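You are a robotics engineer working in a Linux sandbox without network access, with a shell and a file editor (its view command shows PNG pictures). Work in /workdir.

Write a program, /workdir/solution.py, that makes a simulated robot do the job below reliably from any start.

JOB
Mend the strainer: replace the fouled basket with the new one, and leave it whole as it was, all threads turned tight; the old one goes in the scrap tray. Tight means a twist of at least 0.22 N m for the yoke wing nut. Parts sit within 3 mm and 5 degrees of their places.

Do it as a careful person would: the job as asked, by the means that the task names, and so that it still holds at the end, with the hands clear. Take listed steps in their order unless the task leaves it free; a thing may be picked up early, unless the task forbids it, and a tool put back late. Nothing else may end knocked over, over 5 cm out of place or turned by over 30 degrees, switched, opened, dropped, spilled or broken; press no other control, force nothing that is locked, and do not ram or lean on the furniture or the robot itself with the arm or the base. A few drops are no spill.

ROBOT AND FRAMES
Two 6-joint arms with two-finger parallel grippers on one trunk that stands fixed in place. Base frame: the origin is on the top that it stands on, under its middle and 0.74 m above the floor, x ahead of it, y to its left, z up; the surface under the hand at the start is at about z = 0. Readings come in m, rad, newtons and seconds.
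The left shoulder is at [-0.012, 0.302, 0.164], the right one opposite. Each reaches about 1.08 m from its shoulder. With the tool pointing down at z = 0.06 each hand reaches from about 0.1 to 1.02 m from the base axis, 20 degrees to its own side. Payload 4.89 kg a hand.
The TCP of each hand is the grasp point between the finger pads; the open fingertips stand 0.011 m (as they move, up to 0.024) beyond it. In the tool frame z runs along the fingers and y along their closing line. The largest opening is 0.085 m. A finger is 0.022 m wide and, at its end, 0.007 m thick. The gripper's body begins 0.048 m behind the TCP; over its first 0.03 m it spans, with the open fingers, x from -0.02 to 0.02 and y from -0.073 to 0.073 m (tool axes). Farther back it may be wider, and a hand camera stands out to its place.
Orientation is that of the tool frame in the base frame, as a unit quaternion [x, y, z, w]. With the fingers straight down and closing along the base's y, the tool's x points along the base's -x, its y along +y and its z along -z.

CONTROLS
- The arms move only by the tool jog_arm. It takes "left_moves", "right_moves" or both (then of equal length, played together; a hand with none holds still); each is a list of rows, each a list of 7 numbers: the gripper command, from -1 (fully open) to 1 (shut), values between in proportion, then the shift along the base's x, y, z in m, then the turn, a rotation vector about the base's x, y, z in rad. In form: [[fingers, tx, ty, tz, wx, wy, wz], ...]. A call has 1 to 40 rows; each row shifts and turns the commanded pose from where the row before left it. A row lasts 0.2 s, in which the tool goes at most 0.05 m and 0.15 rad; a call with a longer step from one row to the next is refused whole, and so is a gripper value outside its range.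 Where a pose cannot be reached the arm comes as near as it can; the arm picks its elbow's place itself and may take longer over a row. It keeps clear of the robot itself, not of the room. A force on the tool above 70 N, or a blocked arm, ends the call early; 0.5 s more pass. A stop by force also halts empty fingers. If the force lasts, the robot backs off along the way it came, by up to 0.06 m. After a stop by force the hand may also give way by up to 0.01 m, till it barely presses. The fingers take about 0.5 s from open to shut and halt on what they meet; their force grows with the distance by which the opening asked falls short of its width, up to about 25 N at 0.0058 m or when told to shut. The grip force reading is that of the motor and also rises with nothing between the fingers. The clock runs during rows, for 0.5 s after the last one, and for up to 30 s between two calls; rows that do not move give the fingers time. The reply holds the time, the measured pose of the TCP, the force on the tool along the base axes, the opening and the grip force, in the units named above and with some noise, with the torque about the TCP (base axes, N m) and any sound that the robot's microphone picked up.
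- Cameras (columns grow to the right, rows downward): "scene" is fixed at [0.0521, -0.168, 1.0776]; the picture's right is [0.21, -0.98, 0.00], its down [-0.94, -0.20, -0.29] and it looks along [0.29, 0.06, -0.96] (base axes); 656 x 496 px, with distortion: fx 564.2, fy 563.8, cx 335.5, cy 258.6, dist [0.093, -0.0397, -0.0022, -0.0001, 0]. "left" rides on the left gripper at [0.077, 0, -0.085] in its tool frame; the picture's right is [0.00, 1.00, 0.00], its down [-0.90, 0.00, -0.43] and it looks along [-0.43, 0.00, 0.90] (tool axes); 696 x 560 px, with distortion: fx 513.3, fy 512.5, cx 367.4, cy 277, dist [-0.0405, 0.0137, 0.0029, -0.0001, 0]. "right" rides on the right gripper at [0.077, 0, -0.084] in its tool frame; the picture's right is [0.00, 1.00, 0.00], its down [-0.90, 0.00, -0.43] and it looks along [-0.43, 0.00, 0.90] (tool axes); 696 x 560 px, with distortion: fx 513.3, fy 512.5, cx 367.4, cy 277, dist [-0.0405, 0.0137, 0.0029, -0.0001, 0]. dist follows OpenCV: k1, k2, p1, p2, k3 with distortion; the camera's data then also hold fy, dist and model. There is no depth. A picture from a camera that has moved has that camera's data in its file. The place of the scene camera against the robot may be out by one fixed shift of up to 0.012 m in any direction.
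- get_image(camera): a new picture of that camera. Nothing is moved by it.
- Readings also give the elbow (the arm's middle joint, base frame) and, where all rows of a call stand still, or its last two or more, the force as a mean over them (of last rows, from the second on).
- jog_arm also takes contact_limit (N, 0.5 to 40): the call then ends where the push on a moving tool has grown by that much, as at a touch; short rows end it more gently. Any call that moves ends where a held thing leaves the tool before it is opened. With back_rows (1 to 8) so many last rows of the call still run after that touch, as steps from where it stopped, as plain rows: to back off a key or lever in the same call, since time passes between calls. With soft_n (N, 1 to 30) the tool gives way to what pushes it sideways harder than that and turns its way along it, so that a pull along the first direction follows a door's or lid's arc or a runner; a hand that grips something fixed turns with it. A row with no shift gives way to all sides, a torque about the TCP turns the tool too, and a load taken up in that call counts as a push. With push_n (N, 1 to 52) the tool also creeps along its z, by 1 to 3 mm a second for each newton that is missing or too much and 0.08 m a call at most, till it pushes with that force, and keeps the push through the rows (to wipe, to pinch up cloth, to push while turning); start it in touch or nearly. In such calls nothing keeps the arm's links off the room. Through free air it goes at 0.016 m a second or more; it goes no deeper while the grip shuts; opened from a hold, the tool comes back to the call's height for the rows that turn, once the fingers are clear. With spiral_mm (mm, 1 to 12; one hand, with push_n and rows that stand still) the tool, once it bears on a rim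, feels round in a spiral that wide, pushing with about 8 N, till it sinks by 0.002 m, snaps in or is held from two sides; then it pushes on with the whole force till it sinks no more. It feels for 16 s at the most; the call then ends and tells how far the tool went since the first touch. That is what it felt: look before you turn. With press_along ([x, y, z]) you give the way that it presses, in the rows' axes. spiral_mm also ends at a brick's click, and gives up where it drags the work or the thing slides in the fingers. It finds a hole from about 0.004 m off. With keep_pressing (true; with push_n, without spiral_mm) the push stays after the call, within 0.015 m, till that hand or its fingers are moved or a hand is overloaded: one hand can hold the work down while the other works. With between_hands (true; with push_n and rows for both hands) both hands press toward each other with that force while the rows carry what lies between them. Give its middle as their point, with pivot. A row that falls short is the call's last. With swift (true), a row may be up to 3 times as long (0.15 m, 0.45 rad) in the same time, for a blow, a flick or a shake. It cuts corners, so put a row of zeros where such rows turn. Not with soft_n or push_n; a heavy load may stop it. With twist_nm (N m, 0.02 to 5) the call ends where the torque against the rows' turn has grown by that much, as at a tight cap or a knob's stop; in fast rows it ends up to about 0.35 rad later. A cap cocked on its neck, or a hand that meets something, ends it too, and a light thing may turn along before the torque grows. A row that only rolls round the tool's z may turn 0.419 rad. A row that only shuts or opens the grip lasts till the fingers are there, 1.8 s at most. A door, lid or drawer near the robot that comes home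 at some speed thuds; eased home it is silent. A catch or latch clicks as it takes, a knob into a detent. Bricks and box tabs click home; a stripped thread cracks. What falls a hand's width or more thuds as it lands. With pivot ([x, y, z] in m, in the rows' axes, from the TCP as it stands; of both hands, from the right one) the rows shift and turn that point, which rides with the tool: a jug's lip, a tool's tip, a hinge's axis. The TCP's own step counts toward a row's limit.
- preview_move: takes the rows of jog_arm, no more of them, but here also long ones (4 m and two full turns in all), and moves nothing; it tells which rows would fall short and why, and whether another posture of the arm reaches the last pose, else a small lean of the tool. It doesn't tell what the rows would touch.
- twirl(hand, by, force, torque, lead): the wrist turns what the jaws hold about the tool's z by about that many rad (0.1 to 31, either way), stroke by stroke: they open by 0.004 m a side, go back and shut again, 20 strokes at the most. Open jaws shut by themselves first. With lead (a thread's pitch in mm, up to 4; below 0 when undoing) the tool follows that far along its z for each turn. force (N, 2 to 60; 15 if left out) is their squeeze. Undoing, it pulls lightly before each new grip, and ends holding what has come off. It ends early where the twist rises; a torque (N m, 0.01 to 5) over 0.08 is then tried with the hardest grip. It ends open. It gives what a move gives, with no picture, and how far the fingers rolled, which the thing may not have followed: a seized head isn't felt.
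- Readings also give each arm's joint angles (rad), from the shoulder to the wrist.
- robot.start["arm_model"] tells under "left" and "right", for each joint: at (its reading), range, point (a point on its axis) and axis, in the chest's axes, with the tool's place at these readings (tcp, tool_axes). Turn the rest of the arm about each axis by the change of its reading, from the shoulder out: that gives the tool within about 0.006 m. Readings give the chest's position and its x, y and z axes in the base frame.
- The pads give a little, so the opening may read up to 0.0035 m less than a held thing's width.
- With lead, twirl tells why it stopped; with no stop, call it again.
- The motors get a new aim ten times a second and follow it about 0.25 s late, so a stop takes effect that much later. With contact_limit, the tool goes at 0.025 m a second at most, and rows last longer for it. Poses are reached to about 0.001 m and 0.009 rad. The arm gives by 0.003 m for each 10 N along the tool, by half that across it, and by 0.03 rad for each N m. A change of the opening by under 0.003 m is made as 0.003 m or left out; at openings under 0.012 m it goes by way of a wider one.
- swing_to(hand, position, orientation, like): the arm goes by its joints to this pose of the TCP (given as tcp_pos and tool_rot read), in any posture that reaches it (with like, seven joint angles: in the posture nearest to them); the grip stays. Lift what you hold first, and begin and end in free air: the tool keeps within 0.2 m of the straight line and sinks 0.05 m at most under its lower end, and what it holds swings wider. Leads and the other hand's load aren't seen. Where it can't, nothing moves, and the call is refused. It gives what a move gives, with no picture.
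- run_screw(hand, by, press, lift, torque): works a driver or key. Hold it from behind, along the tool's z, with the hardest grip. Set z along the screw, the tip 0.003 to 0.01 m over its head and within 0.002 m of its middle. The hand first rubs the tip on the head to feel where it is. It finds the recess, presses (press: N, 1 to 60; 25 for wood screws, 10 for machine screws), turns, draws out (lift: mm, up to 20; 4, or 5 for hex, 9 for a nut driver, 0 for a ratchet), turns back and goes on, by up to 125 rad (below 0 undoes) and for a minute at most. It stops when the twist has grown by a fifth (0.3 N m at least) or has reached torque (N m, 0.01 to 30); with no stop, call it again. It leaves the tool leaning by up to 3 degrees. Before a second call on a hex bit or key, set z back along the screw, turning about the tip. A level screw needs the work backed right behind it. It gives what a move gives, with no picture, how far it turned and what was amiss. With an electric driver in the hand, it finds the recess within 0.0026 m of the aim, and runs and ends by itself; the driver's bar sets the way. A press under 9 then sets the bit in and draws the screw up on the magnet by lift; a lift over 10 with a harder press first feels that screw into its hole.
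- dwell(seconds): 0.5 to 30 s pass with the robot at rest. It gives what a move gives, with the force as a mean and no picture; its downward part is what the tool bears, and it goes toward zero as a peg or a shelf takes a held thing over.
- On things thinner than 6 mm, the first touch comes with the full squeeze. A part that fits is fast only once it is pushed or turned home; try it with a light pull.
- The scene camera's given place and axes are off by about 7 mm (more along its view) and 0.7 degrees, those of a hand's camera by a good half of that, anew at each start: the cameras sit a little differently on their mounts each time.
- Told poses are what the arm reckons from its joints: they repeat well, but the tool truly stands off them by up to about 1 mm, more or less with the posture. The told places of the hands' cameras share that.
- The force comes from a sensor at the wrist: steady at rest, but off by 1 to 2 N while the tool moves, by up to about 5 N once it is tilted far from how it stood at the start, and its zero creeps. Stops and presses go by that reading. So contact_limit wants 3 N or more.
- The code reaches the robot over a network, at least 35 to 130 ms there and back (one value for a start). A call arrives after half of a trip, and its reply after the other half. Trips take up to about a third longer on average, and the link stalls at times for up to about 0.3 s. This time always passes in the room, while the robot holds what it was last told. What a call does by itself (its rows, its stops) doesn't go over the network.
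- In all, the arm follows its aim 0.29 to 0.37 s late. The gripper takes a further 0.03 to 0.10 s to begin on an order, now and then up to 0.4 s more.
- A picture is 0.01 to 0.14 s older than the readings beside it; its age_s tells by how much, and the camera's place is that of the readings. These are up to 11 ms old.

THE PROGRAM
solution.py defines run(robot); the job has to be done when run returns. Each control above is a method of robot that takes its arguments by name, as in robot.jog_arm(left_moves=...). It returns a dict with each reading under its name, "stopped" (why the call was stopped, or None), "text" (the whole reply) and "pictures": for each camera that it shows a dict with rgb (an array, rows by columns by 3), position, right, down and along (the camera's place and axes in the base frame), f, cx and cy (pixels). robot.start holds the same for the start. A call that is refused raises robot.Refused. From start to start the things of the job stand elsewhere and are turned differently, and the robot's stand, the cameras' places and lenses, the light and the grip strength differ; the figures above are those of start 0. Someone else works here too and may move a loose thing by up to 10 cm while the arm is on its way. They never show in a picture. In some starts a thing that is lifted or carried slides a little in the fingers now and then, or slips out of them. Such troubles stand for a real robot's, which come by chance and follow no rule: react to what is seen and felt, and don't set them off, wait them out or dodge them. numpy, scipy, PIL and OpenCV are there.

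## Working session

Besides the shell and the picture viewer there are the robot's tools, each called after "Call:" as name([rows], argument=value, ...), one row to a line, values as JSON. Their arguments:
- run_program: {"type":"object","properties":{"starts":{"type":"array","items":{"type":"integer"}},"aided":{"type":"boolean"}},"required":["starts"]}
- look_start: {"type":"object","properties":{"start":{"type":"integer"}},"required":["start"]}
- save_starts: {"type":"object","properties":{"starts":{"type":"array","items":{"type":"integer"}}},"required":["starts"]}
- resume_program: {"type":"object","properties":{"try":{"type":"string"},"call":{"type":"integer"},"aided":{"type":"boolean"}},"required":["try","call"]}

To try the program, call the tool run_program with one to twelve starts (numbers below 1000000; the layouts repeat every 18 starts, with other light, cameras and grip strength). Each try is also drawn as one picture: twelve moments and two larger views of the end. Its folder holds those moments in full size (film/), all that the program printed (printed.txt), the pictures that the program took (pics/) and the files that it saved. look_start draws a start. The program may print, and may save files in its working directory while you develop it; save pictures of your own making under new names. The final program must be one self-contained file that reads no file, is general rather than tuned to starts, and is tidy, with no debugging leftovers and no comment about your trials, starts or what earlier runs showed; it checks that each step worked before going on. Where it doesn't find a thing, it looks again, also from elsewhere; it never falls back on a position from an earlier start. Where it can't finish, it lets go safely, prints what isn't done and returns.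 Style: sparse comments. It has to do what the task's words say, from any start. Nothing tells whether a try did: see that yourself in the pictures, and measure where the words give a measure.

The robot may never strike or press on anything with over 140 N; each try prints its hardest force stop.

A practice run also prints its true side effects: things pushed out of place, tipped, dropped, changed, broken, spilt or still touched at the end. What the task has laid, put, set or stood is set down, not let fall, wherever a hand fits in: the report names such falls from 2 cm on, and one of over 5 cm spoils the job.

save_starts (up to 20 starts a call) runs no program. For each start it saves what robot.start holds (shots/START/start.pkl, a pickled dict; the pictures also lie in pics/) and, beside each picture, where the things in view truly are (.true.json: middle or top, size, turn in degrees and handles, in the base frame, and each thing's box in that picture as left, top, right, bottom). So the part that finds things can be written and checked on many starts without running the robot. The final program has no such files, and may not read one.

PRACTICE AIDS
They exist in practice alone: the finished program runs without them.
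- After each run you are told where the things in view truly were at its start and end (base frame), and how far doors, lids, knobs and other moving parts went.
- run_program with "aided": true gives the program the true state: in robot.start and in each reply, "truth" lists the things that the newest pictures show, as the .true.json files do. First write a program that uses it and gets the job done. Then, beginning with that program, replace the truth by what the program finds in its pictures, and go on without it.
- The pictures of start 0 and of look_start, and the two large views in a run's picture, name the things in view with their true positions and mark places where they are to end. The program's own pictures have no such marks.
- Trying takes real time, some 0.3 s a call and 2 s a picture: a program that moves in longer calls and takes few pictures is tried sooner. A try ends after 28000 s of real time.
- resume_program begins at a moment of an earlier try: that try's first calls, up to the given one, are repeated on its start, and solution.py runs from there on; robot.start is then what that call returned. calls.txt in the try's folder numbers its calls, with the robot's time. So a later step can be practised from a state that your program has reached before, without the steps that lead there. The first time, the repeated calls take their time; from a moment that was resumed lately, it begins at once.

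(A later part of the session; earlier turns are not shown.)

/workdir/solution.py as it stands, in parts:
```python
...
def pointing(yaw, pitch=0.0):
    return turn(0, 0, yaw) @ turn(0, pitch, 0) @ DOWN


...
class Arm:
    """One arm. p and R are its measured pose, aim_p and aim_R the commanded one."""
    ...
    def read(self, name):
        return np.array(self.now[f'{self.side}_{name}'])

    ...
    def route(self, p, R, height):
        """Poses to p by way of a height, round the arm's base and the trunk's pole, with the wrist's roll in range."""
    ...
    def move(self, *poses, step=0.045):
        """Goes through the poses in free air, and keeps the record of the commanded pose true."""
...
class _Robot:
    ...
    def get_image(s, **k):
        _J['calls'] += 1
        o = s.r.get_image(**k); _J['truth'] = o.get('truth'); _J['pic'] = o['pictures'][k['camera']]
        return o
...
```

```bash
cd /workdir && python3 - <<'E'
src=''.join(open(f'src/{n}.py').read() for n in('a_vision','b_arm'))
src+='''
def run(robot):
    np.set_printoptions(precision=4,suppress=True)
    a=Arm(robot,'right'); l=Arm(robot,'left'); l.move((np.array([0.28, 0.45, 0.34]), l.R)); a.now=l.now
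    def at(j1): 
        az=j1+np.arcsin(.1333/.34); return np.r_[a.base+.34*np.array([np.cos(az),np.sin(az)]),0.3],pointing(j1)
    a.move(*a.route(*at(0.3),0.3))
    for j in (0.1,0,-.1,-.2,-.3,-.4,-.55,-.7,-.85,-1.0):
        try: a.move(at(j),step=0.02)
        except Trouble as e: print(e); break
        T=robot.get_image(camera='scene')['truth']
        print(round(a.read('joint angles')[0],2),[(t['name'][-6:],t['centre'][:2],t['yaw']) for t in T if t['name'] in('strainer pot','clamp yoke','new basket')])
'''
open('solution.py','w').write(src)
E
```

```text
(no output)
```

Call:
run_program(starts=[30,2,3], aided=true)

```text
start 30: the program ran to its end; ended at 21 s after 22 calls; force stops 0; side effects: none; picture: runs/019_start30/film.png
truly, at the start (base frame, m): strainer pot middle [0.182, -0.187, 0.094], turned -158.0 degrees; new basket middle [0.295, -0.362, 0.061], turned 22.0 degrees; strainer lid middle [0.182, -0.186, 0.139], turned -158.0 degrees; clamp yoke middle [0.181, -0.188, 0.165], turned -158.0 degrees; yoke wing nut middle [0.235, -0.165, 0.183], turned -158.0 degrees; yoke wing nut middle [0.128, -0.209, 0.183], turned -158.0 degrees; leaflet middle [0.514, -0.064, 0.133], turned -91.0 degrees; scrap tray middle [0.299, 0.111, 0.015], turned -82.0 degrees
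truly, at the end (base frame, m): strainer pot middle [0.195, -0.178, 0.094], turned -158.0 degrees; strainer lid middle [0.194, -0.178, 0.139], turned -158.0 degrees; clamp yoke middle [0.194, -0.179, 0.165], turned -159.0 degrees; yoke wing nut middle [0.141, -0.199, 0.183], turned -159.0 degrees; acetone bottle middle [0.622, -0.8, 0.11], turned -110.0 degrees
0.09 [('er pot', [0.182, -0.187], -158.0), ('basket', [0.295, -0.362], 22.0), ('p yoke', [0.181, -0.188], -158.0)]
-0.0 [('er pot', [0.182, -0.187], -158.0), ('basket', [0.295, -0.362], 22.0), ('p yoke', [0.181, -0.188], -158.0)]
-0.1 [('er pot', [0.188, -0.185], -157.0), ('basket', [0.295, -0.362], 22.0), ('p yoke', [0.187, -0.186], -157.0)]
-0.2 [('er pot', [0.195, -0.182], -156.0), ('basket', [0.295, -0.362], 22.0), ('p yoke', [0.194, -0.183], -156.0)]
-0.3 [('er pot', [0.197, -0.182], -156.0), ('basket', [0.295, -0.362], 22.0), ('p yoke', [0.198, -0.182], -156.0)]
-0.4 [('er pot', [0.199, -0.18], -156.0), ('basket', [0.295, -0.362], 22.0), ('p yoke', [0.202, -0.18], -156.0)]
-0.56 [('er pot', [0.199, -0.179], -157.0), ('basket', [0.295, -0.362], 22.0), ('p yoke', [0.201, -0.178], -157.0)]
-0.71 [('er pot', [0.195, -0.178], -158.0), ('basket', [0.295, -0.362], 22.0), ('p yoke', [0.194, -0.179], -159.0)]
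-0.85 [('er pot', [0.195, -0.178], -158.0), ('basket', [0.295, -0.362], 22.0), ('p yoke', [0.194, -0.179], -159.0)]
-1.0 [('er pot', [0.195, -0.178], -158.0), ('basket', [0.295, -0.362], 22.0), ('p yoke', [0.194, -0.179], -159.0)]

start 2: the program ran to its end; ended at 22 s after 22 calls; force stops 0; side effects: sea yoke is still touched; picture: runs/019_start2/film.png
truly, at the start (base frame, m): strainer pot middle [0.254, -0.211, 0.094], turned -130.0 degrees; strainer lid middle [0.254, -0.211, 0.139], turned -130.0 degrees; clamp yoke middle [0.254, -0.211, 0.165], turned -130.0 degrees; yoke wing nut middle [0.291, -0.166, 0.183], turned -130.0 degrees; yoke wing nut middle [0.217, -0.256, 0.183], turned -130.0 degrees; scrap tray top [0.283, 0.029, 0.004], turned -74.0 degrees; leaflet middle [0.5, -0.285, 0.133], turned -89.0 degrees; scrap tray middle [0.283, 0.029, 0.015], turned -74.0 degrees
truly, at the end (base frame, m): strainer pot middle [0.276, -0.238, 0.094], turned -110.0 degrees; new basket middle [0.183, -0.471, 0.061], turned -31.0 degrees; strainer lid middle [0.275, -0.238, 0.139], turned -110.0 degrees; clamp yoke middle [0.276, -0.238, 0.165], turned -110.0 degrees; yoke wing nut middle [0.295, -0.183, 0.183], turned -110.0 degrees; yoke wing nut middle [0.256, -0.292, 0.183], turned -104.0 degrees; acetone bottle middle [0.572, -0.8, 0.11], turned -110.0 degrees; leaflet middle [0.5, -0.285, 0.133], turned -89.0 degrees
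0.1 [('er pot', [0.254, -0.211], -130.0), ('basket', [0.183, -0.471], -31.0), ('p yoke', [0.254, -0.211], -130.0)]
-0.0 [('er pot', [0.254, -0.211], -130.0), ('basket', [0.183, -0.471], -31.0), ('p yoke', [0.254, -0.211], -130.0)]
-0.1 [('er pot', [0.254, -0.211], -130.0), ('basket', [0.183, -0.471], -31.0), ('p yoke', [0.254, -0.211], -130.0)]
-0.2 [('er pot', [0.254, -0.211], -130.0), ('basket', [0.183, -0.471], -31.0), ('p yoke', [0.254, -0.211], -130.0)]
-0.3 [('er pot', [0.254, -0.211], -130.0), ('basket', [0.183, -0.471], -31.0), ('p yoke', [0.254, -0.211], -130.0)]
-0.4 [('er pot', [0.254, -0.211], -130.0), ('basket', [0.183, -0.471], -31.0), ('p yoke', [0.254, -0.211], -130.0)]
-0.55 [('er pot', [0.254, -0.211], -130.0), ('basket', [0.183, -0.471], -31.0), ('p yoke', [0.254, -0.211], -130.0)]
-0.7 [('er pot', [0.262, -0.22], -123.0), ('basket', [0.183, -0.471], -31.0), ('p yoke', [0.262, -0.22], -123.0)]
-0.85 [('er pot', [0.27, -0.23], -115.0), ('basket', [0.183, -0.471], -31.0), ('p yoke', [0.27, -0.23], -115.0)]
-1.0 [('er pot', [0.276, -0.238], -110.0), ('basket', [0.183, -0.471], -31.0), ('p yoke', [0.276, -0.238], -110.0)]

start 3: the program ran to its end; ended at 21 s after 22 calls; force stops 0; side effects: sea basket is still touched; picture: runs/019_start3/film.png
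truly, at the start (base frame, m): strainer pot middle [0.148, -0.138, 0.094], turned -95.0 degrees; new basket middle [0.167, -0.358, 0.061], turned -127.0 degrees; strainer lid middle [0.148, -0.138, 0.139], turned -95.0 degrees; clamp yoke middle [0.148, -0.138, 0.165], turned -95.0 degrees; yoke wing nut middle [0.154, -0.081, 0.183], turned -95.0 degrees; yoke wing nut middle [0.143, -0.196, 0.183], turned -95.0 degrees; scrap tray top [0.181, 0.179, 0.004], turned -102.0 degrees; leaflet middle [0.418, -0.096, 0.133], turned -82.0 degrees; scrap tray middle [0.181, 0.179, 0.015], turned -102.0 degrees
truly, at the end (base frame, m): strainer pot middle [0.148, -0.138, 0.094], turned -95.0 degrees; strainer lid middle [0.148, -0.138, 0.139], turned -95.0 degrees; clamp yoke middle [0.148, -0.138, 0.165], turned -95.0 degrees; yoke wing nut middle [0.154, -0.081, 0.183], turned -95.0 degrees; yoke wing nut middle [0.143, -0.196, 0.183], turned -71.0 degrees; scrap tray top [0.181, 0.179, 0.004], turned -102.0 degrees; acetone bottle middle [0.472, -0.7, 0.11], turned -110.0 degrees; scrap tray middle [0.181, 0.179, 0.015], turned -102.0 degrees
0.09 [('er pot', [0.148, -0.138], -95.0), ('basket', [0.167, -0.358], -127.0), ('p yoke', [0.148, -0.138], -95.0)]
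-0.0 [('er pot', [0.148, -0.138], -95.0), ('basket', [0.167, -0.358], -127.0), ('p yoke', [0.148, -0.138], -95.0)]
-0.1 [('er pot', [0.148, -0.138], -95.0), ('basket', [0.167, -0.358], -127.0), ('p yoke', [0.148, -0.138], -95.0)]
-0.2 [('er pot', [0.148, -0.138], -95.0), ('basket', [0.167, -0.358], -127.0), ('p yoke', [0.148, -0.138], -95.0)]
-0.3 [('er pot', [0.148, -0.138], -95.0), ('basket', [0.167, -0.358], -127.0), ('p yoke', [0.148, -0.138], -95.0)]
-0.4 [('er pot', [0.148, -0.138], -95.0), ('p yoke', [0.148, -0.138], -95.0)]
-0.56 [('er pot', [0.148, -0.138], -95.0), ('p yoke', [0.148, -0.138], -95.0)]
-0.7 [('er pot', [0.148, -0.138], -95.0), ('p yoke', [0.148, -0.138], -95.0)]
-0.85 [('er pot', [0.148, -0.138], -95.0), ('p yoke', [0.148, -0.138], -95.0)]
-1.0 [('er pot', [0.148, -0.138], -95.0), ('p yoke', [0.148, -0.138], -95.0)]
```

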